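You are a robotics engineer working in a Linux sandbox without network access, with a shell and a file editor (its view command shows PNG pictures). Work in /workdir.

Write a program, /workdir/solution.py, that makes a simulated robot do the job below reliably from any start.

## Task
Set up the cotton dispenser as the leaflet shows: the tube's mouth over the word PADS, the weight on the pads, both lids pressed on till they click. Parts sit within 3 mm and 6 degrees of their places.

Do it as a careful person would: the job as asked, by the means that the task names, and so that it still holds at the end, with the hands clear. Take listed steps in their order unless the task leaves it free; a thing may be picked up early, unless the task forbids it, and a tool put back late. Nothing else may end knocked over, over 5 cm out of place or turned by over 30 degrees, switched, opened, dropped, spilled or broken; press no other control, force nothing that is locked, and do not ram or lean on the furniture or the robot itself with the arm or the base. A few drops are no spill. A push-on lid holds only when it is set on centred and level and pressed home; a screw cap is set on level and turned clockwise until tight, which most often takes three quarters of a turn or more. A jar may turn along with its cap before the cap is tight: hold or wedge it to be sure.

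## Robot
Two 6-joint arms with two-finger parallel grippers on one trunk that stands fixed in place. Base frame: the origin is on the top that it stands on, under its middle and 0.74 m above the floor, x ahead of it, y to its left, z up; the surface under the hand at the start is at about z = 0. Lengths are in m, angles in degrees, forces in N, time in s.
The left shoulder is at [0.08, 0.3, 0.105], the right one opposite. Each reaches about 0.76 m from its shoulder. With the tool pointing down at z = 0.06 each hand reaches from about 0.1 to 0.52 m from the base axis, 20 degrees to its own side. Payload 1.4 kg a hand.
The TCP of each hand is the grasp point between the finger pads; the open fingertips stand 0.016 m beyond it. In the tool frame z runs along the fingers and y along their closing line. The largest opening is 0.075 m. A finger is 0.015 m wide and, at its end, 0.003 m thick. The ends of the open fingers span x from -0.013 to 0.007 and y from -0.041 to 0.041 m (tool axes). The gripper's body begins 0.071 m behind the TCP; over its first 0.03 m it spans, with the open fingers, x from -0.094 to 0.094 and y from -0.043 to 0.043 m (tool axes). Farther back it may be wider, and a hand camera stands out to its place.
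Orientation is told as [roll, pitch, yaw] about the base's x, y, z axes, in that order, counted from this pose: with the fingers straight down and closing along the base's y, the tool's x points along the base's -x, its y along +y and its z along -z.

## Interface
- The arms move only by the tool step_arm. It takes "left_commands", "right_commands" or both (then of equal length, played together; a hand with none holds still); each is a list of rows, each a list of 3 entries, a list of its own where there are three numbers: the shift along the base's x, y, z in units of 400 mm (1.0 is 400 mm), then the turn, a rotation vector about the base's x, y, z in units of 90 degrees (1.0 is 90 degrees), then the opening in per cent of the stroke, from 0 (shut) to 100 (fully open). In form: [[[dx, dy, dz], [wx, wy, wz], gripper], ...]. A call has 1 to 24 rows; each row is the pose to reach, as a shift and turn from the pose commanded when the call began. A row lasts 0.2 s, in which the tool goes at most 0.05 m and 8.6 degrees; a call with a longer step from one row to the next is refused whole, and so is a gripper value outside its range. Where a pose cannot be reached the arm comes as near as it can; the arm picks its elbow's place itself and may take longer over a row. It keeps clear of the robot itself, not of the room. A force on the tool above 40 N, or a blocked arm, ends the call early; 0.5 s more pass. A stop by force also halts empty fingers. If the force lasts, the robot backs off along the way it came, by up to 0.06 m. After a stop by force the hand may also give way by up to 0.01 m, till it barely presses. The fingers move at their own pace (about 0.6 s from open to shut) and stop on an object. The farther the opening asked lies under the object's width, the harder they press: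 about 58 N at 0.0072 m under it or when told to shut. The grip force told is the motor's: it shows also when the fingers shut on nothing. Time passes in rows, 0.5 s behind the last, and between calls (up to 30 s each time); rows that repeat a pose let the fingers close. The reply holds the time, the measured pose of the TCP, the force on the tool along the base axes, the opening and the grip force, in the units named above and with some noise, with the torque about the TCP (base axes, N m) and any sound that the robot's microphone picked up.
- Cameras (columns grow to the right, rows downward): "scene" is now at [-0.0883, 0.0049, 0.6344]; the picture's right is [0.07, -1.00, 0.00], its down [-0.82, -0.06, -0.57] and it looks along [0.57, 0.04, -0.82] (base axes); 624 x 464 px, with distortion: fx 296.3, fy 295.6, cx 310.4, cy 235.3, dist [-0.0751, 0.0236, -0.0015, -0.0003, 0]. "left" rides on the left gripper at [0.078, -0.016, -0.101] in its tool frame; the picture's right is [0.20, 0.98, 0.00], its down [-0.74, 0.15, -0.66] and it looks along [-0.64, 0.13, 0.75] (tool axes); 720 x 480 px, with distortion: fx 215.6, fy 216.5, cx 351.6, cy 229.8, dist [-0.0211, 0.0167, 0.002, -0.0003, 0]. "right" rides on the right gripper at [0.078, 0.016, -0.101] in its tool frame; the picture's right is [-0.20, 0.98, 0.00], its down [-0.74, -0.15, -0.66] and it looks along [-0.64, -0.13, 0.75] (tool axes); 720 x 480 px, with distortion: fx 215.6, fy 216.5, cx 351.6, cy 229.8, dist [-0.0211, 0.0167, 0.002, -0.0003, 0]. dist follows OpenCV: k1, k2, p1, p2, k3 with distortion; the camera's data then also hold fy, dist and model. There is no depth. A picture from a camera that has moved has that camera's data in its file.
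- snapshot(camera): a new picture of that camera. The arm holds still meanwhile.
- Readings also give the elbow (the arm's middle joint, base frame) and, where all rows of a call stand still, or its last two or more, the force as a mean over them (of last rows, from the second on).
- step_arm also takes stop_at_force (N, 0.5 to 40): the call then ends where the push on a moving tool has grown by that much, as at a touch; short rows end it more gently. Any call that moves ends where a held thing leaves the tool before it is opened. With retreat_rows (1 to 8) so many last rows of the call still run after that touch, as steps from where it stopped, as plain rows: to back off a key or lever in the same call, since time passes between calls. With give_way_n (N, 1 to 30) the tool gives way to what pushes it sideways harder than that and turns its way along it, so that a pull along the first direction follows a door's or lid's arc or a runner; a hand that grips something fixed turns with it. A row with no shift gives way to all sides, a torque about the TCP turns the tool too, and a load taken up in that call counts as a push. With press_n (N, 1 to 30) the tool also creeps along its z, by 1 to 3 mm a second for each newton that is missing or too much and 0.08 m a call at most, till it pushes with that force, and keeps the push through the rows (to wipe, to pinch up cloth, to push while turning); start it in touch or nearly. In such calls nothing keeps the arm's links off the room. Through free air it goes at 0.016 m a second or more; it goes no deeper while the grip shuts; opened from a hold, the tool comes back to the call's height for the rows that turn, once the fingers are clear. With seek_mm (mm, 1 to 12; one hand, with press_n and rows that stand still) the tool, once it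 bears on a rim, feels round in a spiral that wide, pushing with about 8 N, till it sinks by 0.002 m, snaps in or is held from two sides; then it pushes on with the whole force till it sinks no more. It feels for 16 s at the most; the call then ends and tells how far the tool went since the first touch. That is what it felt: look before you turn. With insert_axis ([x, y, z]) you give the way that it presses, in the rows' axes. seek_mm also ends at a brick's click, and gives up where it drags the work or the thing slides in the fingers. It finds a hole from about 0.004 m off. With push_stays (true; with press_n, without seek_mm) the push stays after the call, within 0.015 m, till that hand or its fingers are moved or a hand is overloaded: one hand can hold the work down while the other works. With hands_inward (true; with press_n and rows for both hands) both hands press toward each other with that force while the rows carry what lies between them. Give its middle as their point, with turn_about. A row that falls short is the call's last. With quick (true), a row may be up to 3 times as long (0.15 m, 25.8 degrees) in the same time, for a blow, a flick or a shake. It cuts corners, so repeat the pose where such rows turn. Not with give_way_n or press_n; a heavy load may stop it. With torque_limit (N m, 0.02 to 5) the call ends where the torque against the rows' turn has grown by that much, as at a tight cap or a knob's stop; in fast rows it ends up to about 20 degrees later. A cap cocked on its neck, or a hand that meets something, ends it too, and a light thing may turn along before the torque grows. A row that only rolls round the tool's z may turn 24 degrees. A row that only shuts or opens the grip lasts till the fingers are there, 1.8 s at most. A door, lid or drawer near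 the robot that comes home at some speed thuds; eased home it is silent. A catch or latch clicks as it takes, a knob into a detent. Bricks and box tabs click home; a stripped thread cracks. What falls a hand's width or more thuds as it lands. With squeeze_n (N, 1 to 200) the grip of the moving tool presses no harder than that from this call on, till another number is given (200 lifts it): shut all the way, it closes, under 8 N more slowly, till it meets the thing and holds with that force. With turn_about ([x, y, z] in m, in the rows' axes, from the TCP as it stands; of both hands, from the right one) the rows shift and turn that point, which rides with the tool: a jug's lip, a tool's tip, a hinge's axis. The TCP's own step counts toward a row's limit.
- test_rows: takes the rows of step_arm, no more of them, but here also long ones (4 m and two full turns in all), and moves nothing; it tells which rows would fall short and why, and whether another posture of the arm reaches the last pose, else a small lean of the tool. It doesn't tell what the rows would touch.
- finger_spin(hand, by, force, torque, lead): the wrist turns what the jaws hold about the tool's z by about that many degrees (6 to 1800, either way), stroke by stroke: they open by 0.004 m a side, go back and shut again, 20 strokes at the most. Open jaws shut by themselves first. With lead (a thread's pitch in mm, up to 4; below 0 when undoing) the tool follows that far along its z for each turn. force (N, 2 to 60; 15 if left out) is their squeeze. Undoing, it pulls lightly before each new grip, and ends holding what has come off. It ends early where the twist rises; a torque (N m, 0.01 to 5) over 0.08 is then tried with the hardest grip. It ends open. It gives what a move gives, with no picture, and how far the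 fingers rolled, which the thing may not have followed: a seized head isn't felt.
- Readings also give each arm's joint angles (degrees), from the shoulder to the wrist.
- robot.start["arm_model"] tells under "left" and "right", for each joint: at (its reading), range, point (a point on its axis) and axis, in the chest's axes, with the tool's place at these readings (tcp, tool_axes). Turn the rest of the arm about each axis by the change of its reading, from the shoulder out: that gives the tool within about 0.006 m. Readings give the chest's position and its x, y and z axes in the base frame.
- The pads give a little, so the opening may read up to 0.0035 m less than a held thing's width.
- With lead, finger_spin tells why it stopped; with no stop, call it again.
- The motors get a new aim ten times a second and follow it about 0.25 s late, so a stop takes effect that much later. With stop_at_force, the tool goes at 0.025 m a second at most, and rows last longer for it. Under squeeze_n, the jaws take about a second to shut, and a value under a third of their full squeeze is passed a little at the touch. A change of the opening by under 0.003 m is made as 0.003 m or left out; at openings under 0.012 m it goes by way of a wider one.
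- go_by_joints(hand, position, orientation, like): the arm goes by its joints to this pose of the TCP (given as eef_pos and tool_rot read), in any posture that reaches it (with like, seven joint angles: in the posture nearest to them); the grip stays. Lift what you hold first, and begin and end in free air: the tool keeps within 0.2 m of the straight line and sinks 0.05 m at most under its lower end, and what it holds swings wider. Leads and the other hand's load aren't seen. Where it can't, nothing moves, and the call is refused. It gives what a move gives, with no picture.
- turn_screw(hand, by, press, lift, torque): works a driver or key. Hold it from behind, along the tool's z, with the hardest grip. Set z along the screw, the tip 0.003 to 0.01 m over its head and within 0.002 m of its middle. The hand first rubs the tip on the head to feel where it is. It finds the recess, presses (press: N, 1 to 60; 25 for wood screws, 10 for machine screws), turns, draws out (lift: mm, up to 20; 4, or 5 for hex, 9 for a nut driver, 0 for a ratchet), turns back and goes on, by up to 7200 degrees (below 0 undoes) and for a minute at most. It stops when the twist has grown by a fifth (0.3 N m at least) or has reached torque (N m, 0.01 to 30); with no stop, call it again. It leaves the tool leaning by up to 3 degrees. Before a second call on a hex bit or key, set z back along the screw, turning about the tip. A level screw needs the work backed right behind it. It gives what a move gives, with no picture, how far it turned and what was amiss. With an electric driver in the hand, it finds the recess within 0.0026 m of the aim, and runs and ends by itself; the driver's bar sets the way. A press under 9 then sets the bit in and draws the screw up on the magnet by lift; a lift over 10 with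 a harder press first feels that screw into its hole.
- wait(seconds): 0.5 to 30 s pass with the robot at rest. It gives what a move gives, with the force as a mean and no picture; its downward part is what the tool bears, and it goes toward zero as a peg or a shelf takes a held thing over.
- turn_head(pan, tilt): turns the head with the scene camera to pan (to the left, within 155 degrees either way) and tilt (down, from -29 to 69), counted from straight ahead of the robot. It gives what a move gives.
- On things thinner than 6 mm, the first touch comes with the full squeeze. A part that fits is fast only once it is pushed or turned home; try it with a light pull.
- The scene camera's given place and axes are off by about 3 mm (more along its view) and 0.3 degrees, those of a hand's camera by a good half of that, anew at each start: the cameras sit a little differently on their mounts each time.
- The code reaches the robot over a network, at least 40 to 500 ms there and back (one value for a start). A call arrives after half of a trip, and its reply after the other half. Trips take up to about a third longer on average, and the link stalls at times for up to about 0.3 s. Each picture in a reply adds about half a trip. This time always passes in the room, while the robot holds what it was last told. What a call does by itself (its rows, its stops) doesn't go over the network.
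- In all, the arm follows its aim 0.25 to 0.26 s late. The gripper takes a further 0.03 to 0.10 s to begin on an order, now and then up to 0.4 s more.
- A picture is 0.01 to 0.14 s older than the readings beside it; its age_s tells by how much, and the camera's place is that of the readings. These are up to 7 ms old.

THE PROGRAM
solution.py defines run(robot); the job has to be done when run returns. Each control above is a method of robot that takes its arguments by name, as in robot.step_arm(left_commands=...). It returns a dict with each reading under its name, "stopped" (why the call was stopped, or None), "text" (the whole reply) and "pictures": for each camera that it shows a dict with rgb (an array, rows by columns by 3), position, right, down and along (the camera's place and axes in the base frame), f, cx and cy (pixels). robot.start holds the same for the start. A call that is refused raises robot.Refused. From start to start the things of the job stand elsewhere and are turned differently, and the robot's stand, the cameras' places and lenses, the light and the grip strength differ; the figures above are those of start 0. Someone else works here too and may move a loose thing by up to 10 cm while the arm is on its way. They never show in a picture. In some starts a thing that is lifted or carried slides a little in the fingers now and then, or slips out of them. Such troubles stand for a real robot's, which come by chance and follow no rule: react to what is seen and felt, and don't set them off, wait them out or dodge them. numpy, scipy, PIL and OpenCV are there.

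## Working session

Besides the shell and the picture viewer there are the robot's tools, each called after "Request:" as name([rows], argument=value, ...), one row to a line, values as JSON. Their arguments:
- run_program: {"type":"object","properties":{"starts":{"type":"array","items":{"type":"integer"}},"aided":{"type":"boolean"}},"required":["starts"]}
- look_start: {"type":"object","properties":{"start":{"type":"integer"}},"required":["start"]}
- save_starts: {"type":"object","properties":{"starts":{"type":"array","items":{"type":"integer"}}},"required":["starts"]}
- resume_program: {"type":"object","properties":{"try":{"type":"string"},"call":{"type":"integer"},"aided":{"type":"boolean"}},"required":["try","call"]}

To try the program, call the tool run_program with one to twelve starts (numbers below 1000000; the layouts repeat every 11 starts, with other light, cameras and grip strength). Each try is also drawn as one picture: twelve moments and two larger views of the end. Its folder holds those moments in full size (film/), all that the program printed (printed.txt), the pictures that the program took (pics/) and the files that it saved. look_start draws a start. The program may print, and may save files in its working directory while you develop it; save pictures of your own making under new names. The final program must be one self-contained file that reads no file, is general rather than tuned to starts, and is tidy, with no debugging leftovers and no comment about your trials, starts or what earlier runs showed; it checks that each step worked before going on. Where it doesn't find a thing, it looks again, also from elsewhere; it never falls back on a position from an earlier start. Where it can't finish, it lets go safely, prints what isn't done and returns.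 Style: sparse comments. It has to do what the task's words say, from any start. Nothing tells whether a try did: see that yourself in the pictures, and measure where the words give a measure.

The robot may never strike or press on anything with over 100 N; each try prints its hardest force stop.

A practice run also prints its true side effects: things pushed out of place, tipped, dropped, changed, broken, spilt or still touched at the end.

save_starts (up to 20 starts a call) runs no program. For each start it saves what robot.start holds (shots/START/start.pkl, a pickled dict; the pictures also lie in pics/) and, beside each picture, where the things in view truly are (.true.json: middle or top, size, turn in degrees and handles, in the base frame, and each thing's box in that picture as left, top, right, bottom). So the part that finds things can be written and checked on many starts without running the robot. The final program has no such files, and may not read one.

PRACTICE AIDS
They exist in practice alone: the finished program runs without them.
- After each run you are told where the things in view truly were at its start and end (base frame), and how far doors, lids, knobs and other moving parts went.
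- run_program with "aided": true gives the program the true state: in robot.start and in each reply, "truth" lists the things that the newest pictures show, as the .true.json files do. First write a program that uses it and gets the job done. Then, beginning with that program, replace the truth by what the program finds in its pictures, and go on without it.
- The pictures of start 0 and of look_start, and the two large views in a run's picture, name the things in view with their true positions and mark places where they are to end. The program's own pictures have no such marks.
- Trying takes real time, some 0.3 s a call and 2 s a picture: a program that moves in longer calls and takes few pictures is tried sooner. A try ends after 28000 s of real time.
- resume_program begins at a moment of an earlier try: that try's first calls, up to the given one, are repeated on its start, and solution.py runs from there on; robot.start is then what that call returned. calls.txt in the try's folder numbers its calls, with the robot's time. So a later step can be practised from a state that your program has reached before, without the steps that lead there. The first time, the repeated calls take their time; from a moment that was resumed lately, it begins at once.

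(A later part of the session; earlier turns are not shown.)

```bash
cd /workdir && ls && wc -l src/*.py dev/layer.py && ls runs | tail -8
```

```text
dev
pics
runs
shots
solution.py
src
start0
tab.py
v
  103 src/a_geom.py
  112 src/b_shape.py
   64 src/c_parts.py
  223 src/d_view.py
  117 src/e_kin.py
  118 src/f_world.py
  112 src/g_arm.py
  137 src/h_sight.py
  191 src/i_plan.py
   60 src/j_hands.py
  109 src/k_scout.py
  195 src/l_job.py
  139 dev/layer.py
 1680 total
011_start0
012_start0
013_start0
014_start0
015_start0
016_start1
016_start2
016_start3
```

```bash
cd /workdir && cat src/a_*.py src/b_*.py src/c_*.py src/d_*.py
```

```text
"""Assembles the cotton dispenser: tube, pads, weight, round lid, jar, buds, square lid, toner.

Edge models of the parts are fitted to the pictures. One Kalman filter holds the parts' poses
together with the errors of arms and cameras, and every grasp and insertion is aimed by it.
Poses are 4x4 matrices in metres; a part's origin is the middle of its foot, its front is -y.
"""
from collections import namedtuple
from contextlib import suppress
from copy import copy
from itertools import combinations, product

import cv2
import numpy as np
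from scipy.spatial.transform import Rotation

MM = 1e-3
DEG = np.pi / 180
UP = np.array([0.0, 0.0, 1.0])
DOWN = np.diag([-1.0, 1.0, -1.0])
SIDES = {'left': 1, 'right': -1}


class Trouble(Exception):
    """A step did not go as it should."""


# ---------------------------------------------------------------- geometry

def rot(v):
    return cv2.Rodrigues(np.asarray(v, float))[0]


def spin(axis, angle):
    R = np.zeros(np.shape(angle) + (3, 3))
    i, j = (axis + 1) % 3, (axis + 2) % 3
    R[..., axis, axis] = 1
    R[..., i, i] = R[..., j, j] = np.cos(angle)
    R[..., j, i], R[..., i, j] = np.sin(angle), -np.sin(angle)
    return R


def rotvec(R):
    return Rotation.from_matrix(R).as_rotvec()


def frame(p=(0, 0, 0), R=np.eye(3)):
    T = np.zeros(np.broadcast_shapes(np.shape(p)[:-1], np.shape(R)[:-2]) + (4, 4))
    T[..., :3, :3], T[..., :3, 3], T[..., 3, 3] = R, p, 1
    return T


def upright(x, y, z=0.0, yaw=0.0):
    return frame((x, y, z), spin(2, yaw))


def twist(v):
    return frame(v[:3], rot(v[3:]))


def untwist(T):
    return np.r_[T[:3, 3], rotvec(T[:3, :3])]


def inv(T):
    return frame(-T[:3, :3].T @ T[:3, 3], T[:3, :3].T)


def adjoint(T):
    A = np.zeros((6, 6))
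    A[:3, :3] = A[3:, 3:] = T[:3, :3]
    A[:3, 3:] = np.cross(T[:3, 3], T[:3, :3].T).T
    return A


def apply(T, P):
    return P @ np.swapaxes(T[..., :3, :3], -1, -2) + (T[:3, 3] if T.ndim == 2 else T[..., None, :3, 3])


def raised(T, dz):
    return frame(np.multiply.outer(dz, UP)) @ T


def sigmas(level, height, lean, yaw):
    """Standard deviations of a pose, from millimetres and degrees."""
    return np.array([level * MM, level * MM, height * MM, lean * DEG, lean * DEG, yaw * DEG])


def unit(v):
    return v / np.maximum(np.linalg.norm(v, axis=-1, keepdims=True), 1e-12)


def wrap(a, period=2 * np.pi):
    return (a + period / 2) % period - period / 2


def yaw_of(T):
    return np.arctan2(T[1, 0] - T[0, 1], T[0, 0] + T[1, 1])


def lean_of(T):
    return np.arccos(np.clip(T[2, 2], -1, 1))


# ---------------------------------------------------------------- models of the parts

# Kinds of edge: steps to a brighter, bamboo, pink or teal inside; bright and teal lines; any step;
# and the edge of a top face, which is brighter than the wall under it.
BRIGHT, BAMBOO, PINK, TEAL, RIM, TRIM, STEP, TOP = range(8)
MIXES = np.float32([[0.33, 0.34, 0.33], [0.4, 0.5, -0.9], [0.6, -1.4, 0.8], [-0.7, 0.2, 0.5],
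                    [0.33, 0.34, 0.33], [-1, 0.4, 0.3]])


class Shape:
    """Edges and opaque solids of a part, given in millimetres; skin is its outline's kind."""

    def __init__(self, spacing=4.0, skin=STEP):
        self.spacing, self.skin = spacing, skin
        self.rows = np.zeros((0, 12))
        self.barrels = []
        self.solids = []

    @staticmethod
    def _rows(P, along, out, kind, width, weight):
        one = np.ones((len(P), 1))
        return np.hstack([P * MM, along * one * MM, out * one, one * [kind, width * MM, weight]])

    def _line(self, a, b, out, kind, width=0.0, weight=1.0):
        a, b = np.array(a, float), np.array(b, float)
        n = max(1, round(np.linalg.norm(b - a) / self.spacing))
        P = a + np.outer((np.arange(n) + 0.5) / n, b - a)
        return self._rows(P, (b - a) / n, unit(np.array(out, float)), kind, width, weight)

    def line(self, a, b, out, kind=STEP, width=0.0, weight=1.0):
        self.rows = np.vstack([self.rows, self._line(a, b, out, kind, width, weight)])
        return self

    def ring(self, r, z, kind=STEP, width=0.0, weight=1.0, at=(0, 0), arc=180.0, sign=1, rise=0):
        n = max(6, round(2 * arc * DEG * r / self.spacing))
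        a = ((np.arange(n) + 0.5) / n * 2 - 1) * arc * DEG
        out = np.c_[np.sin(a), -np.cos(a), 0 * a]
        along = np.cross(UP, out) * 2 * arc * DEG * r / n
        rows = self._rows(out * r + [*at, z], along, UP * rise if rise else out * sign, kind, width, weight)
        self.rows = np.vstack([self.rows, rows])
        return self

    def rect(self, hx, hy, z, kind=STEP, width=0.0, weight=1.0, at=(0, 0), cut=1.0, sign=1):
        c = np.array([*at, z])
        for s in (-1, 1):
            self.line(c + [cut - hx, s * hy, 0], c + [hx - cut, s * hy, 0], (0, s * sign, 0), kind, width, weight)
            self.line(c + [s * hx, cut - hy, 0], c + [s * hx, hy - cut, 0], (s * sign, 0, 0), kind, width, weight)
        return self

    def window(self, r, arc, z0, z1, kind, width=0.0, weight=1.0):
        for s, z in ((1, z0), (-1, z1)):
            x, y = s * r * np.sin(arc * DEG), -r * np.cos(arc * DEG)
            self.line((x, y, z0 + 1), (x, y, z1 - 1), (s * y, -s * x, 0), kind, width, weight)
            self.ring(r, z, kind, width, weight, arc=arc - 2, rise=s)
        return self

    def barrel(self, r, z0, z1, kind=STEP, weight=1.0, square=False):
        self.barrels.append((r, z0, z1, kind, weight, square))
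        return self

    def solid(self, hx, hy, z0, z1):
        """A box, or a cylinder of radius hx where hy is 0."""
        self.solids.append(np.array([hx, hy, z0, z1]) * MM)
        return self

    def cylinder(self, r, z0, z1, weight=1.0, foot=1.0):
        if foot:
            self.ring(r, z0, weight=weight * foot)
        return self.ring(r, z1, TOP, weight=weight).barrel(r, z0, z1, weight=weight).solid(r, 0, z0, z1)

    def on_table(self):
        """The same shape where it is sure to be brighter than its own shadow."""
        shape = copy(self)
        shape.skin = BRIGHT if self.skin == STEP else self.skin
        return shape

    def edges(self, eye):
        """All edge samples, with the outlines of the upright walls as seen from eye."""
        rows = [self.rows]
        far, toward = np.hypot(*eye[:2]) / MM, np.arctan2(eye[1], eye[0])
        for r, z0, z1, kind, weight, square in self.barrels:
            if far < 1.5 * r:
                continue
            if square:
                C = r * np.array([[1, 1], [1, -1], [-1, 1], [-1, -1.0]])
                d = eye[:2] / MM - C
                a = wrap(np.arctan2(d[:, 1], d[:, 0]) - toward)
                ends = C[[a.argmin(), a.argmax()]]
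            else:
                a = toward + np.array([-1, 1]) * np.arccos(r / far)
                ends = r * np.c_[np.cos(a), np.sin(a)]
            rows += [self._line((*e, z0), (*e, z1), (*e, 0), kind, 0, weight) for e in ends]
        return np.vstack(rows)

    def hides(self, eye, P, shrink=0.0, reach=1.0):
        """Which rays from eye through the points P meet a solid before reach."""
        d = P - eye
        d = np.where(np.abs(d) < 1e-9, 1e-9, d)
        hit = np.zeros(len(P), bool)
        for hx, hy, z0, z1 in self.solids:
            spans = [(np.array([[z0 + shrink], [z1 - shrink]]) - eye[2]) / d[:, 2]]
            if hy:
                spans += [(np.array([[shrink - h], [h - shrink]]) - eye[i]) / d[:, i] for i, h in enumerate((hx, hy))]
            else:
                a, b = (d[:, :2] ** 2).sum(1), d[:, :2] @ eye[:2]
                root = np.sqrt(np.maximum(b * b - a * (eye[:2] @ eye[:2] - (hx - shrink) ** 2), 0))
                spans.append(np.array([-b - root, -b + root]) / a)
            spans = np.array(spans)
            hit |= np.maximum(spans.min(1).max(0), 0) < np.minimum(spans.max(1).min(0), reach)
        return hit


class Part:
    """What is known of a part beforehand, given in millimetres and degrees.

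    body: solids for collision checks. period: the turn after which it looks the same, 0 if round.
    home, seat: the part that takes it, and its place there. entry: height of that part's opening.
    play: room to each side there. tip: height of the fingertips in a grasp. width: between the jaws. squeeze: in newtons.
    """

    def __init__(self, name, shape, body, period, home=None, seat=(0, 0, 0), entry=0,
                 play=0, tip=0, width=0, squeeze=0):
        self.name, self.shape, self.body, self.period = name, shape, np.array(body) * MM, period * DEG
        self.home, self.seat, self.entry = home, frame(np.array(seat) * MM), entry * MM
        self.play, self.tip, self.width, self.squeeze = play * MM, tip * MM, width * MM, squeeze
        self.height, self.proof = self.body[:, 3].max(), 0.45 if shape.solids else 0.33
        self.radius = np.hypot(*self.body[:, :2].T).max()
        self.screen = shape if shape.solids else Shape().solid(*body[0])
        a = np.arange(8) * np.pi / 4
        around = np.c_[np.cos(a), np.sin(a)]
        self.hull = np.array([(*p, z) for hx, hy, z0, z1 in self.body for z in np.linspace(z0, z1, 3)
                              for p in (around.round() * [hx, hy] if hy else around * hx)])


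def block_shape():
    shape = Shape(6).rect(102, 46, 28, TOP, cut=6).rect(102, 46, 0.4, cut=6, weight=0.3).solid(102, 46, 0, 28)
    shape.ring(27.8, 28, BRIGHT, at=(-61.5, -0.4), sign=-1).ring(19.8, 28, BRIGHT, at=(66.25, -0.4), sign=-1)
    shape.rect(24.9, 24.9, 28, BRIGHT, at=(6.4, -0.4), sign=-1)
    for z, out in ((6.1, -1), (22.3, 1)):
        shape.line((-92, -46.2, z), (92, -46.2, z), (0, 0, out), BRIGHT, weight=0.5)
    return shape


def lid_shape():
    return Shape(3, BAMBOO).cylinder(8.2, 15.2, 27.4, 0.4, 0.5)


LEAFLETS = [Part('leaflet', Shape(10).rect(210, 148.5, 0, BRIGHT), [(212, 150, -40, 0)], 360) for _ in range(2)]
LEAFLET_STANCE = frame((0, 0, 0.138), spin(0, 58.7 * DEG))
BLOCK = Part('block', block_shape(), [(102, 46, 0, 28)], 360)
TUBE = Part('tube', Shape().ring(25.4, 118.2, RIM, 2.4).barrel(26.95, 6, 112, BRIGHT, 0.4)
            .ring(24.35, 18.1, BRIGHT, weight=0.4).window(26.95, 43.3, 18.7, 44.6, TRIM, 1.6, 1.3),
            [(27, 0, 0, 118)], 360, BLOCK, (-61.5, -0.4, 14), 28, play=0.8, tip=94, width=54, squeeze=30)
PADS = Part('pad stack', Shape().cylinder(22.4, 2.3, 65.3, foot=0.7),
            [(22.5, 0, 0, 66)], 0, TUBE, (0, 0, 18), 118, play=1.6, tip=50, width=45, squeeze=20)
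WEIGHT = Part('weight', Shape(3).ring(22.45, 7.3).solid(22.45, 0, 7.05, 7.3).solid(5.5, 0, 7.3, 22)
              .ring(6.6, 23, TOP, weight=0.4).solid(6.6, 0, 22, 23),
              [(23, 0, 0, 8), (7, 0, 8, 23)], 0, TUBE, (0, 0, 84), 118, play=1.3, tip=11, width=13, squeeze=40)
ROUND_LID = Part('round lid', lid_shape().cylinder(26.8, 7.5, 15.2).cylinder(21, 0, 7.5, 0.2),
                 [(27, 0, 0, 15), (8, 0, 15, 28)], 0, TUBE, (0, 0, 110.7), 118, play=1.2, tip=16.5, width=16, squeeze=40)
JAR = Part('jar', Shape(5).rect(22.55, 22.55, 88, RIM, 1.8).barrel(23.25, 5, 84, BRIGHT, 0.5, True)
           .rect(20.65, 20.65, 6.5, BRIGHT, weight=0.5),
           [(24, 24, 0, 88)], 90, BLOCK, (6.4, -0.4, 14), 28, play=0.9, tip=64, width=48, squeeze=30)
BUDS = Part('bud sheaf', Shape(3).ring(17.2, 22.5, PINK, rise=-1).ring(17.2, 51.7, PINK, rise=1)
            .barrel(17.2, 22.5, 51.7, PINK).solid(17.2, 0, 3, 70),
            [(18, 0, 0, 73)], 0, JAR, (0, 0, 6), 88, play=2.5, tip=52, width=35, squeeze=20)
SQUARE_LID = Part('square lid', lid_shape().rect(23.9, 23.9, 15.2, TOP).rect(23.9, 23.9, 8).solid(23.9, 23.9, 8, 15.2)
                  .rect(19.5, 19.5, 0, weight=0.2).solid(19.5, 19.5, 0, 8),
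                  [(24, 24, 0, 15), (8, 0, 15, 28)], 90, JAR, (0, 0, 80.5), 88, play=1.2, tip=16.5, width=16, squeeze=40)
TONER = Part('toner', Shape().ring(18.6, 2.3, TEAL).barrel(18.6, 3, 74, TEAL).solid(18.6, 0, 2.3, 76)
             .cylinder(11.85, 86.8, 106).window(18.7, 68.6, 28, 56, TEAL),
             [(19, 0, 0, 84), (12, 0, 84, 106)], 360, BLOCK, (66.25, -0.4, 14), 28, play=0.8, tip=88, width=24, squeeze=40)
STEPS = (TUBE, PADS, WEIGHT, ROUND_LID, JAR, BUDS, SQUARE_LID, TONER)
LIDS = (ROUND_LID, SQUARE_LID)


# ---------------------------------------------------------------- fitting models to pictures

Fit = namedtuple('Fit', 'pose info pull count quality strain')


class View:
    """One picture, and the fitting of edge models to it."""

    def __init__(self, name, picture):
        self.name = name
        rgb = np.asarray(picture['rgb'], np.float32)
        self.size = np.array(rgb.shape[1::-1])
        self.focal = np.array([picture['f'], picture.get('fy', picture['f'])])
        self.centre = np.array([picture['cx'], picture['cy']])
        self.dist = np.array(picture.get('dist', np.zeros(5)), float)
        axes = np.c_[picture['right'], picture['down'], picture['along']]
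        self.told = frame(picture['position'], Rotation.from_matrix(axes).as_matrix())
        grey = rgb.mean(2) + 1
        lit = grey > np.percentile(grey, 35)
        self.level = float(np.median(grey[lit]))
        self.rgb = cv2.GaussianBlur(rgb / np.median(rgb[lit] / grey[lit, None], 0), (0, 0), 0.6)
        grey = self.rgb.mean(2)
        self.noise = max(0.5, 1.48 * float(np.median(np.abs(grey[:, 2:] - grey[:, :-2])[lit[:, 2:]])))
        self.covered = np.zeros(grey.shape, np.uint8)

    def project(self, P):
        z = np.maximum(P[..., 2], 1e-3)
        x, y = np.clip(P[..., 0] / z, -4, 4), np.clip(P[..., 1] / z, -4, 4)
        k1, k2, p1, p2, k3 = self.dist
        r2 = x * x + y * y
        k = 1 + r2 * (k1 + r2 * (k2 + r2 * k3))
        u = x * k + 2 * p1 * x * y + p2 * (r2 + 2 * x * x)
        v = y * k + 2 * p2 * x * y + p1 * (r2 + 2 * y * y)
        return np.stack([u, v], -1) * self.focal + self.centre

    def sample(self, uv, image=None):
        image = self.rgb if image is None else image
        flat = uv.reshape(-1, 2).astype(np.float32)
        n = len(flat)
        grid = np.pad(flat, ((0, -n % 1024), (0, 0))).reshape(-1, 1024, 2)
        out = cv2.remap(image, grid, None, cv2.INTER_LINEAR, borderMode=cv2.BORDER_REPLICATE)
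        return out.reshape((-1,) + image.shape[2:])[:n].reshape(uv.shape[:-1] + image.shape[2:])

    def shows(self, P, uv, masked=True):
        seen = (P[..., 2] > 0.015) & (uv > 4).all(-1) & (uv < self.size - 5).all(-1)
        return seen & (self.sample(uv, self.covered) == 0) if masked else seen

    def cover(self, P, margin=2):
        """Marks the hull of the points P (camera frame) as hidden."""
        if len(P) and P[:, 2].min() > 0.005:
            hull = cv2.convexHull(np.clip(self.project(P), -4000, 4000).round().astype(np.int32))
            cv2.fillConvexPoly(self.covered, hull, 255)
            cv2.polylines(self.covered, [hull], True, 255, 2 * margin)

    def outline(self, shape, M, screens=(), masked=True, framed=True):
        """The edge samples of a shape at pose M (camera frame) that this picture can show."""
        eye = inv(M)[:3, 3]
        E = shape.edges(eye)
        P = apply(M, E[:, :3])
        seen = ~shape.hides(eye, E[:, :3], 0.1 * MM) & (self.shows(P, self.project(P), masked) | (not framed))
        for other, pose in screens:
            back = inv(pose)
            seen &= ~other.hides(back[:3, 3], apply(back, P), -0.7 * MM, 0.98)
        ray = E[:, :3] - eye
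        across = np.cross(unit(ray), unit(E[:, 3:6]))
        seen &= np.linalg.norm(across, axis=1) > 0.2
        pixel = unit(across) * (P[:, 2] ** 2 / np.linalg.norm(P, axis=1) / self.focal[0])[:, None]
        inner, crowded = np.ones(len(E), bool), np.zeros(len(E), bool)
        for s in (-1, 1):  # an inner edge right beside the outline can't be told from it
            near, far = (shape.hides(eye, E[:, :3] + s * k * pixel, reach=9) for k in (0.5, 3.0))
            crowded |= near & ~far
            inner &= near
        E[~inner & (E[:, 9] >= STEP), 9] = shape.skin
        E[E[:, 9] == TOP, 9] = BRIGHT
        return E[seen & ~(inner & crowded)]

    def trace(self, E, M):
        """Pixels, tangents, outward normals, line widths, and pixel motion per twist of the part."""
        R = M[:3, :3]
        P = apply(M, E[:, :3])
        uv = self.project(P)
        D = np.stack([self.project(P + 1e-5 * R[:, i]) - uv for i in range(3)], 2) / 1e-5
        along = np.einsum('nij,nj->ni', D, E[:, 3:6])
        normal = unit(along[:, ::-1] * [1, -1])
        out = np.einsum('ni,nij,nj->n', normal, D, E[:, 6:9])
        normal *= np.where(out < 0, -1, 1)[:, None]
        gain = np.linalg.norm(np.einsum('ni,nij->nj', normal, D), axis=1)
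        width = E[:, 10] * np.where(E[:, 9] == RIM, np.abs(out), gain)
        return uv, along, normal, width, np.concatenate([D, np.cross(E[:, None, :3], D)], 2)

    def contrast(self, kind, at, normal, width, along=None, image=None, reach=1.0):
        """Edge strength, in units of noise, at pixels at[sample, trial]."""
        out = np.zeros(at.shape[:2], np.float32)
        for k in np.unique(kind).astype(int):
            i = kind == k
            n = normal[i] if normal.ndim == 3 else normal[i, None]
            taps = [0] if along is None else [t * along[i, None] for t in (-0.4, -0.2, 0, 0.2, 0.4)]

            def colour(offset):
                return sum(self.sample(at[i] + offset * n + t, image) for t in taps) / len(taps)

            if k == STEP:
                d = colour(-reach) - colour(reach)
                grey = d @ MIXES[BRIGHT]
                out[i] = np.sqrt(np.maximum(2 * (d * d) @ MIXES[BRIGHT] - grey ** 2, 0))
            elif k < RIM:
                out[i] = (colour(-reach) - colour(reach)) @ MIXES[k]
            else:
                mix = MIXES[k]
                w = width[i].reshape(i.sum(), -1, 1)
                middle = (colour(w / 4) + colour(-w / 4)) @ mix / 2
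                a, b = (middle - colour(s * (w / 2 + 1.3 * reach)) @ mix for s in (-1, 1))
                out[i] = (a * b > 0) * ((a + b) / 2 - 0.25 * np.sign(a) * np.abs(a - b))
        return out / self.noise

    def match(self, E, M, reach):
        """For each sample: offset to the likeliest edge along its normal, trust in it, Jacobian."""
        uv, along, normal, width, J = self.trace(E, M)
        d = np.arange(-reach - 0.5, reach + 0.6, 0.5)
        c = self.contrast(E[:, 9], uv[:, None] + d[:, None] * normal[:, None], normal, width, along).clip(0)
        mid = c[:, 1:-1]
        peak = (mid >= c[:, :-2]) & (mid > c[:, 2:])
        merit = peak * mid / (mid + 8) * np.exp(-0.5 * (d[1:-1] / (0.7 * reach)) ** 2)
        i, k = np.arange(len(E)), merit.argmax(1) + 1
        a, b, e = c[i, k - 1], c[i, k], c[i, k + 1]
        offset = d[k] + 0.25 * np.clip((a - e) / np.minimum(a - 2 * b + e, -1e-6), -1, 1)
        trust = (merit.max(1) > 0) * b ** 3 / (b ** 3 + 2.2 ** 3)
        return offset, trust, np.einsum('ni,nij->nj', normal, J)

    def refine(self, shape, M0, prior, start, screens=(), masked=True, reaches=(4, 3, 2, 2)):
        """Pulls the pose onto the nearest edges. Gives a Fit, or None where too little shows."""
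        stiff, M = np.linalg.inv(prior), start
        for reach in reaches:
            E = self.outline(shape, M, screens, masked)
            if len(E) < 12:
                return None
            offset, trust, J = self.match(E, M, reach)
            away, step = untwist(inv(M0) @ M), np.zeros(6)
            for scale in np.geomspace(reach * 0.7, max(0.45, reach * 0.2), 5):
                agree = trust / (1 + ((offset - J @ step) / scale / 1.5) ** 2) ** 2
                w = agree * E[:, 11] / 0.6 ** 2
                step = np.linalg.solve(J.T * w @ J + stiff, J.T @ (w * offset) - stiff @ away)
            M = M @ twist(step)
        w *= min(1.0, 250 / max(w.sum(), 1e-6))
        away, info = untwist(inv(M0) @ M), J.T * w @ J
        return Fit(M, info, info @ away + J.T @ (w * (offset - J @ step)), len(E),
                   float(agree @ E[:, 11] / E[:, 11].sum()), float(away @ stiff @ away))

    def fit(self, shape, M, prior, screens=(), masked=True):
        """Best pose near M, where prior is the covariance of M's error as a twist of the part."""
        E = self.outline(shape, M, screens, masked)
        if len(E) < 12:
            return None
        E = E[::len(E) // 130 + 1]
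        uv, _, normal, width, J = self.trace(E, M)
        shift = J.mean(0)
        spread = shift @ prior @ shift.T
        span = np.minimum(3.2 * np.sqrt(np.diag(spread)), 60)
        starts = [M]
        if span.max() > 3:
            pitch = max(1.0, span.max() / 25)
            grid = np.stack(np.meshgrid(*(np.arange(-s, s + pitch, pitch) for s in span)), -1).reshape(-1, 2)
            pull = grid @ np.linalg.inv(spread)
            cost = (pull * grid).sum(1)
            grid, steps, cost = grid[cost < 12], pull[cost < 12] @ shift @ prior, cost[cost < 12]
            at = uv[:, None] + np.einsum('nij,kj->nki', J, steps)
            c = self.contrast(E[:, 9], at, normal, width, image=cv2.GaussianBlur(self.rgb, (0, 0), 1.1), reach=1.6)
            score = E[:, 11] @ (c / (np.abs(c) + 3)) / E[:, 11].sum() - 0.003 * cost
            for _ in range(3):
                if len(score) and score.max() > 0:
                    k = score.argmax()
                    starts.append(M @ twist(steps[k]))
                    score[np.linalg.norm(grid - grid[k], axis=1) < 4] = 0
        fits = [self.refine(shape, M, prior, s, screens, masked, (5, 4, 3) if span.max() > 12 else (3,)) for s in starts]
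        fits = [self.refine(shape, M, prior, f.pose, screens, masked, (2,)) for f in fits if f]
        best = max(filter(None, fits), key=lambda f: f.quality - 0.003 * f.strain, default=None)
        return best and self.refine(shape, M, prior, best.pose, screens, masked, (3, 2, 2))

    def support(self, shape, M):
        """Summed edge strength along the outline; each sample gives from -1 to 1 times its weight."""
        E = self.outline(shape, M)
        if not len(E):
            return 0.0
        uv, along, normal, width, _ = self.trace(E, M)
        c = self.contrast(E[:, 9], uv[:, None], normal, width, along)[:, 0]
        return E[:, 11] @ (c / (np.abs(c) + 2))

    def scan(self, shape, camera, stances, area, keep=12):
        """The likeliest poses of a shape that rests, in one of the stances, within a table area."""
        back, tile, found = inv(camera), 0.16 * camera[2, 3], []
        extent = np.ptp(shape.rows[:, :3], axis=0).max()
        blurred = {}
        for x in np.arange(area[0][0] + tile / 2, area[1][0] + tile / 2, tile):
            for y in np.arange(area[0][1] + tile / 2, area[1][1] + tile / 2, tile):
                middle = apply(back, np.array([x, y, 0.03]))
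                if middle[2] < 0.06 or (np.abs(self.project(middle) - self.centre) > 0.55 * self.size).any():
                    continue
                pixel = middle[2] / self.focal[0]
                blur = int(np.clip(extent / pixel / 45 + 0.5, 1, 3))
                if blur not in blurred:
                    blurred[blur] = cv2.GaussianBlur(self.rgb, (0, 0), 0.7 * blur)
                n = int(tile / (1.4 * blur * pixel)) + 1
                shifts = np.array([(i, j, 0) for i in range(n) for j in range(n)]) / n * tile - [tile / 2, tile / 2, 0]
                for stance in stances:
                    T = frame((x, y, 0)) @ stance
                    E = self.outline(shape, back @ T, framed=False)
                    if len(E) < 12:
                        continue
                    E = E[::len(E) // 60 + 1]
                    _, _, normal, width, _ = self.trace(E, back @ T)
                    P = apply(back, apply(T, E[:, :3])[:, None] + shifts).astype(np.float32)
                    at = self.project(P)
                    c = self.contrast(E[:, 9], at, normal, width, image=blurred[blur], reach=blur)
                    w = E[:, 11:] * self.shows(P, at)
                    score = (w * c / (np.abs(c) + 2)).sum(0) / np.maximum(w.sum(0), 0.7 * E[:, 11].sum())
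                    found.append((score.max(), frame(shifts[score.argmax()]) @ T))
        best = []
        for _, T in sorted(found, key=lambda f: -f[0]):
            if sum(np.linalg.norm(T[:3, 3] - B[:3, 3]) < 0.02 for B in best) < 2 and len(best) < keep:
                best.append(T)
        return best
```

```bash
cd /workdir && cat src/e_*.py src/f_*.py src/g_*.py
```

```text
# ---------------------------------------------------------------- kinematics

# Joints: swing, shoulder, elbow, wrist pitch, wrist tilt, roll. With all at zero the upper arm
# stands upright, the forearm points ahead and the tool down.
LIMITS = np.array([[-148, -88, -88, -178, -88, -118], [148, 118, 85, -2, 88, 118]]) * DEG
AXES = (2, 1, 1, 1, 0, 2)
LINKS = np.array([[20, 0, 0], [0, 0, 264], [245, 0, 60], [0, 0, -73.9], [0, 0, 0], [-44, 0, -166.3]]) * MM
ROOTS = {hand: np.array([0.06, 0.3 * side, 0.105]) for hand, side in SIDES.items()}


def skeleton(hand, q):
    """Tool pose, joint positions and joint axes; q may be a stack of postures."""
    R, p = np.eye(3), ROOTS[hand] + 0 * q[..., :3]
    points, axes = [], []
    for i, axis in enumerate(AXES):
        R = R @ spin(axis, q[..., i])
        points.append(p)
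        axes.append(R[..., axis])
        p = p + R @ LINKS[i]
    return frame(p, R @ DOWN), np.stack(points, -2), np.stack(axes, -2)


def forward(hand, q):
    return skeleton(hand, q)[0]


def inverse(hand, T):
    """Posture for a tool pose, or a stack of them; NaN where it is too far."""
    R = T[..., :3, :3] @ DOWN
    wrist = T[..., :3, 3] - R @ LINKS[5] - ROOTS[hand]
    swing = np.arctan2(wrist[..., 1], wrist[..., 0])
    R = spin(2, -swing) @ R
    pitch = np.arctan2(R[..., 0, 2], R[..., 2, 2])
    x = np.hypot(wrist[..., 0], wrist[..., 1]) - LINKS[0, 0] - LINKS[3, 2] * np.sin(pitch)
    z = wrist[..., 2] - LINKS[3, 2] * np.cos(pitch)
    upper, fore, span = LINKS[1, 2], np.linalg.norm(LINKS[2]), np.hypot(x, z)
    with np.errstate(invalid='ignore'):
        shoulder = np.arctan2(x, z) - np.arccos((upper ** 2 + span ** 2 - fore ** 2) / (2 * upper * span))
        elbow = np.arccos((span ** 2 - upper ** 2 - fore ** 2) / (2 * upper * fore)) - np.arctan2(*LINKS[2, ::2])
    return np.stack([swing, shoulder, elbow, pitch - shoulder - elbow,
                     -np.arcsin(np.clip(R[..., 1, 2], -1, 1)), np.arctan2(R[..., 1, 0], R[..., 1, 1])], -1)


def jacobian(hand, q, point):
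    """Motion of a point of the tool, and the tool's turn, per turn of each joint."""
    T, points, axes = skeleton(hand, q)
    return np.c_[np.cross(axes, apply(T, point) - points), axes].T


def leeway(q):
    """Angle left to the nearest joint limit."""
    return np.nan_to_num(np.minimum(q - LIMITS[0], LIMITS[1] - q), nan=-1.0).min(-1)


def pointing(yaw, tilt):
    """Tool axes with the jaws closing level and the fingers leaning toward yaw by tilt."""
    return spin(2, yaw) @ spin(1, -tilt) @ DOWN


# ---------------------------------------------------------------- the robot's own shape

STROKE = 75 * MM
TIP = np.array([0, 0, 16 * MM])
FINGER_OUTLINE = np.array([[5.4, 24.4, -50.5], [5.4, 8, -11.3], [5, 3.5, 16], [5, 0.7, 16], [-5.5, 0.7, 16.3],
                           [-18.5, 0.7, 2.5], [-51, 2.8, -33.7]])
FINGER_ROOT = np.array([[6, 25, -70], [6, 0, -70], [-75, 0, -60], [-75, 25, -60]])


def fingers(points, width):
    """A finger's points (mm, y from its inner face) on both jaws."""
    return [(points + [0, width / MM / 2, 0]) * [1, side, 1] for side in (-1, 1)]


def finger_shape(width):
    shape = Shape(3)
    for side, P in zip((-1, 1), fingers(FINGER_OUTLINE, width)):
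        for k in range(len(P) - 1):
            shape.line(P[k], P[k + 1], (0, side * np.sign(k - 2), -(k == 2)), BRIGHT)
    return shape


def gripper_hulls(width):
    """Convex pieces of the gripper as its own camera sees it."""
    pieces = fingers(FINGER_OUTLINE[1:6], width) + fingers(np.r_[FINGER_OUTLINE[[0, 1, 5]], FINGER_ROOT], width)
    return [P * MM for P in pieces + [np.array(list(product((6, -94), (-45, 45), (-60, -130))))]]


def balls(hand, q, width):
    """Centres (for a stack of postures) and radii of balls that fill the arm and the gripper."""
    finger = np.array([[3, 2, 14], [-3, 2, 14], [3, 4, 2], [-15, 3, 2], [3, 6, -11], [-27, 5, -11], [3, 12, -25],
                       [-18, 12, -25], [-40, 10, -25], [3, 20, -42], [-26, 20, -42], [-55, 18, -42]])
    groups = [(np.vstack(fingers(finger, width)), 2),
              (np.vstack(fingers(np.array([[x, 14, -58] for x in (-6, -31, -56, -81)]), width)), 13),
              ([(x, y, -75) for x in (-9, -44, -79) for y in (-29, 0, 29)], 17),
              ([(-44, 0, z) for z in (-110, -145, -180)], 36),
              ([(84, -17 * SIDES[hand], -109), (30, -8 * SIDES[hand], -120)], 29)]
    T, joints, _ = skeleton(hand, q)
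    links = [joints[:, [i]] * (1 - t) + joints[:, [i + 1]] * t for i in (2, 1) for t in np.linspace(1, 0.2, 5)]
    centres = np.concatenate([apply(T, np.vstack([P for P, _ in groups]) * MM)] + links, 1)
    return centres, np.array([r for P, r in groups for _ in P] + [45] * len(links)) * MM


def elbow_room(hand, q, width):
    """Distance left, for a stack of postures, till the robot holds the hand off its own body."""
    y, side = width / MM / 2, SIDES[hand]
    spots = np.array([(x, s * (y + out), z, r) for s in (-1, 1)
                      for x, out, z, r in ((-7, 10, -66, 13), (-60, 10, -66, 13), (0, 2, 14, 2))]
                     + [(86, -21 * side, -127, 9), (61, -11 * side, -130, 6)]) * MM
    T, joints, _ = skeleton(hand, q)
    P = apply(T, spots[:, :3])
    foot, out, upper = P - ROOTS[hand] * [1, 1, 0], P - joints[:, [1]], unit(joints[:, [2]] - joints[:, [1]])
    offsets = [np.maximum(np.abs(foot) - [0, 0, 0.12], 0), np.maximum(np.abs(foot) - [0.007, 0.085, 0.043], 0),
               out - upper * (out * upper).sum(-1, keepdims=True).clip(0), P * [1, 1, 0]]
    gaps = np.linalg.norm(offsets, axis=-1) - np.reshape([0.065, 0.042, 0.053, 0.06], (4, 1, 1))
    return (gaps - spots[:, 3]).min((0, 2))


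# ---------------------------------------------------------------- where everything is

class World:
    """Kalman filter over a tree of poses: the parts, the cameras, and the arms with their errors."""

    WANDER = sigmas(1.0, 1.0, 0.25, 0.25)

    def __init__(self):
        self.slot, self.parent, self.told, self.value = {}, {}, {}, {}
        self.posture, self.heading = {}, {}
        self.cov = np.zeros((0, 0))
        self.put('scene', np.eye(4), sigmas(3.5, 7, 0.35, 0.35))

    def add_arm(self, hand, q, mount):
        self.posture[hand], self.heading[hand], self.told[hand] = q, np.zeros(6), mount
        self.put((hand, 'zero'), np.zeros(6), np.array([1.2, 1.2, 1.2, 2.2, 2.2, 2.2]) * DEG)
        self.put((hand, 'play'), np.array([-0.2, 0, 0, 0, -0.2, -0.1]) * DEG, np.full(6, 0.1 * DEG))
        self.put((hand, 'root'), frame(ROOTS[hand]), sigmas(7, 6, 0.7, 0.7))
        self.put((hand, 'tool'), np.eye(4), self.WANDER, (hand, 'root'))
        self.put(hand, np.eye(4), sigmas(1.8, 3.5, 0.2, 0.2), (hand, 'tool'))

    def put(self, key, value, sigma, parent=None):
        if key not in self.slot:
            self.slot[key] = slice(len(self.cov), len(self.cov) + 6)
            self.cov = np.pad(self.cov, (0, 6))
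        i = self.slot[key]
        self.cov[i] = self.cov[:, i] = 0
        self.cov[i, i] = np.diag(sigma ** 2)
        self.parent[key], self.value[key] = parent, value

    def forget(self, part):
        self.value.pop(part, None)
        self.parent[part] = None

    def save(self):
        return dict(self.slot), dict(self.parent), dict(self.value), self.cov.copy()

    def restore(self, saved):
        self.slot, self.parent, self.value, self.cov = (item.copy() for item in saved)

    def parts(self):
        return [key for key in self.value if isinstance(key, Part)]

    def offset(self, hand):
        return self.value[hand, 'zero'] + self.value[hand, 'play'] * self.heading[hand]

    def chain(self, key):
        """A pose in the base frame, and its twist per error of the state."""
        if key is None:
            return np.eye(4), np.zeros((6, len(self.cov)))
        T, J = self.chain(self.parent[key])
        if isinstance(key, tuple) and key[1] == 'tool':
            hand = key[0]
            tool, points, axes = skeleton(hand, self.posture[hand] + self.offset(hand))
            T = T @ frame(-ROOTS[hand])
            J[:, self.slot[hand, 'zero']] = adjoint(T) @ np.c_[np.cross(points, axes), axes].T
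            J[:, self.slot[hand, 'play']] = J[:, self.slot[hand, 'zero']] * self.heading[hand]
            T = T @ tool
        T = T @ self.told.get(key, np.eye(4)) @ self.value[key]
        J[:, self.slot[key]] = adjoint(T)
        return T, J

    def pose(self, key):
        return self.chain(key)[0]

    def relative(self, base, key):
        (A, Ja), (B, Jb) = self.chain(base), self.chain(key)
        return inv(A) @ B, adjoint(inv(B)) @ (Jb - Ja)

    def stand(self, hand):
        return self.value[hand, 'root'] @ frame(-ROOTS[hand])

    def aim(self, hand, T):
        """The joint readings with which the tool truly is at T."""
        return inverse(hand, inv(self.stand(hand)) @ T @ inv(self.value[hand, 'tool'])) - self.offset(hand)

    def reach(self, hand, q):
        return self.stand(hand) @ forward(hand, q + self.offset(hand)) @ self.value[hand, 'tool']

    def move(self, hand, q, heading):
        """New joint readings; the error that the arm's model leaves over fades with the way gone."""
        key = hand, 'tool'
        keep, i = np.exp(-np.linalg.norm(q - self.posture[hand]) / (50 * DEG)), self.slot[key]
        self.value[key] = twist(keep * untwist(self.value[key]))
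        self.cov[i] *= keep
        self.cov[:, i] *= keep
        self.cov[i, i] += np.diag(self.WANDER ** 2) * (1 - keep ** 2)
        self.posture[hand], self.heading[hand] = q, heading

    def jolt(self, key, sigma, height=0.0):
        """Covariance of a disturbance along the base's axes, about a point on the part's axis."""
        A = adjoint(frame(UP * height, self.pose(key)[:3, :3].T))
        return A * sigma ** 2 @ A.T

    def loosen(self, key, cov):
        self.cov[self.slot[key], self.slot[key]] += cov

    def attach(self, key, parent):
        self.value[key], H = self.relative(parent, key)
        self.parent[key] = parent
        self.cov[self.slot[key]] = H @ self.cov
        self.cov[:, self.slot[key]] = self.cov @ H.T

    def update(self, H, info, pull, floor=0.0):
        gain = self.cov @ H.T @ np.linalg.inv(np.eye(len(H)) + info @ (H @ self.cov @ H.T + floor))
        step = gain @ pull
        self.cov -= gain @ info @ H @ self.cov
        self.cov = (self.cov + self.cov.T) / 2
        for key, value in self.value.items():
            d = step[self.slot[key]]
            self.value[key] = value + d if value.ndim == 1 else value @ twist(d)

    def assume(self, base, key, T, sigma):
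        """Takes in that the pose of key on base is T, within sigma."""
        M, H = self.relative(base, key)
        self.update(H, np.diag(sigma ** -2), untwist(inv(M) @ T) / sigma ** 2)


# ---------------------------------------------------------------- driving an arm

class Arm:
    """Drives one arm through postures, with each joint's command led ahead by its friction."""

    STIFFNESS = np.array([80.0, 80, 80, 10, 10, 10])

    def __init__(self, robot, hand, world):
        self.robot, self.hand, self.world, self.tool = robot, hand, world, (hand, 'tool')
        self.heading, self.drag, self.bias = np.zeros(6), np.zeros((2, 6)), np.zeros(3)
        self.read(robot.start)
        self.command, self.opening, self.heard = self.pose, self.width, ''
        world.add_arm(hand, self.q, inv(self.pose) @ View(hand, robot.start['pictures'][hand]).told)

    def read(self, reply):
        turn = Rotation.from_euler('xyz', reply[self.hand + '_tool_rot'], degrees=True).as_matrix()
        self.pose = frame(reply[self.hand + '_eef_pos'] + self.bias, turn @ DOWN)
        self.q = inverse(self.hand, self.pose)
        self.width, self.force = reply[self.hand + '_width'], np.array(reply[self.hand + '_force'])

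    def sync(self, pose):
        """Takes over the pose that comes with a picture; the plain readings are a little off it."""
        self.bias += 0.7 * (pose - self.pose)[:3, 3]
        self.pose, self.q = pose, inverse(self.hand, pose)
        self.world.move(self.hand, self.q, self.heading)

    def load(self):
        return next((part for part in self.world.parts() if self.world.parent[part] == self.tool), None)

    def grips(self, part):
        return -4.5 * MM < self.width - part.width < 2.5 * MM

    def heard_click(self):
        return 'snap' in self.heard or 'click' in self.heard

    def rows(self, poses):
        grip = float(np.clip(100 * self.opening / STROKE, 0, 100))
        return {self.hand + '_commands': [
            [((T - self.command)[:3, 3] / 0.4).tolist(),
             (rotvec(T[:3, :3] @ self.command[:3, :3].T) / (90 * DEG)).tolist(), grip] for T in poses]}

    def can_reach(self, postures):
        return 'fall short' not in self.robot.test_rows(**self.rows(forward(self.hand, postures)))['text']

    def play(self, poses, **options):
        reply = self.robot.step_arm(**self.rows(poses), **options)
        self.read(reply)
        self.world.move(self.hand, self.q, self.heading)
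        self.heard += reply['text']
        self.command = self.pose if reply['stopped'] else poses[-1]
        if reply['stopped']:
            raise Trouble(f"the {self.hand} arm was stopped ({reply['stopped']})")

    def send(self, postures):
        poses = [self.command]
        for T in forward(self.hand, np.array(postures)):
            last, way = poses[-1], untwist(inv(poses[-1]) @ T)
            n = int(max(np.linalg.norm(way[:3]) / 0.048, np.linalg.norm(way[3:]) / (8.3 * DEG))) + 1
            poses += [last @ twist(way * (k + 1) / n) for k in range(n)]
        for i in range(1, len(poses), 24):
            self.play(poses[i:i + 24])

    def lead(self, q, way):
        """The command under which joints that come the given way (0: at rest) stop at q."""
        T, joints, _ = skeleton(self.hand, q * [0, 1, 1, 1, 1, 1])
        load = abs(np.dot([2.0, 2.3, 1.1], np.r_[joints[2:4, 0], T[0, 3]] - joints[1, 0]))
        friction = np.array([0.45, 0.15 + load, 1.25, 1.2, 1.05, 0.9]) * DEG
        return q + way * friction + (self.drag[0] * (1 - way) + self.drag[1] * (1 + way)) / 2

    def learn(self, goal, way):
        miss = np.clip(goal - self.q, -DEG, DEG)
        self.drag = np.clip(self.drag + 0.45 * miss * [way < 0, way > 0], -1.5 * DEG, 1.5 * DEG)

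    def follow(self, path, pace=0.03, free=True):
        """Goes through the postures, easing in and out; pace is the longest row."""
        path = np.vstack([self.q, path])
        shift = np.linalg.norm(np.diff(forward(self.hand, path)[:, :3, 3], axis=0), axis=1)
        gone = np.r_[0, np.cumsum(np.maximum(shift, 0.25 * np.abs(np.diff(path, axis=0)).max(1)) + 1e-9)]
        n = int(gone[-1] / pace) + 3
        speed = np.minimum(np.minimum(np.arange(n), np.arange(n)[::-1]) + 1, 3)
        at = np.r_[0, np.cumsum(speed)] / speed.sum() * gone[-1]
        path = np.array([np.interp(at, gone, joint) for joint in path.T]).T
        ways = np.sign(np.diff(path, axis=0)) * (np.ptp(path, axis=0) > 0.25 * DEG)
        rows = [self.lead(q, way) for q, way in zip(path[1:], ways)]
        self.heading = np.where(ways[-1], ways[-1], self.heading)
        self.send(rows + rows[-1:] * 2 + [self.lead(path[-1], 0)])
        if free:
            self.learn(path[-1], ways[-1] * (ways[-1] * (path[-1] - path[-6:][0]) > 0.7 * DEG))

    def stroke(self, goal, way):
        """Backs joints off and runs them up to the goal: from rest they would stick, then jump."""
        self.heading = np.where(way, way, self.heading)
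        self.send([self.lead(goal - way * 0.8 * DEG, -way)] * 2 + [self.lead(goal, way)] * 3 + [self.lead(goal, 0)])
        self.learn(goal, way)

    def bow(self, angle, push=0.0):
        """Turns the shoulder alone, then bears down with push newtons; the other joints hold."""
        way = np.eye(6)[1] * np.sign(angle)
        brace = -push * jacobian(self.hand, self.q, TIP)[2] / self.STIFFNESS
        rows = [self.lead(self.q + way * abs(angle) * t, way) + brace * t for t in (0.3, 0.7, 1, 1, 1)]
        self.heading = np.where(way, way, self.heading)
        self.send(rows + [self.lead(self.q + way * abs(angle) / 2, 0)])

    def grip(self, opening, squeeze=None):
        unchanged, self.opening = opening == self.opening, min(opening, STROKE)
        for _ in range(0 if unchanged else 6):
            before = self.width
            self.play([self.command] * 2, **({'squeeze_n': squeeze} if squeeze else {}))
            if abs(self.width - before) < 0.4 * MM or abs(self.width - self.opening) < MM:
                break
```

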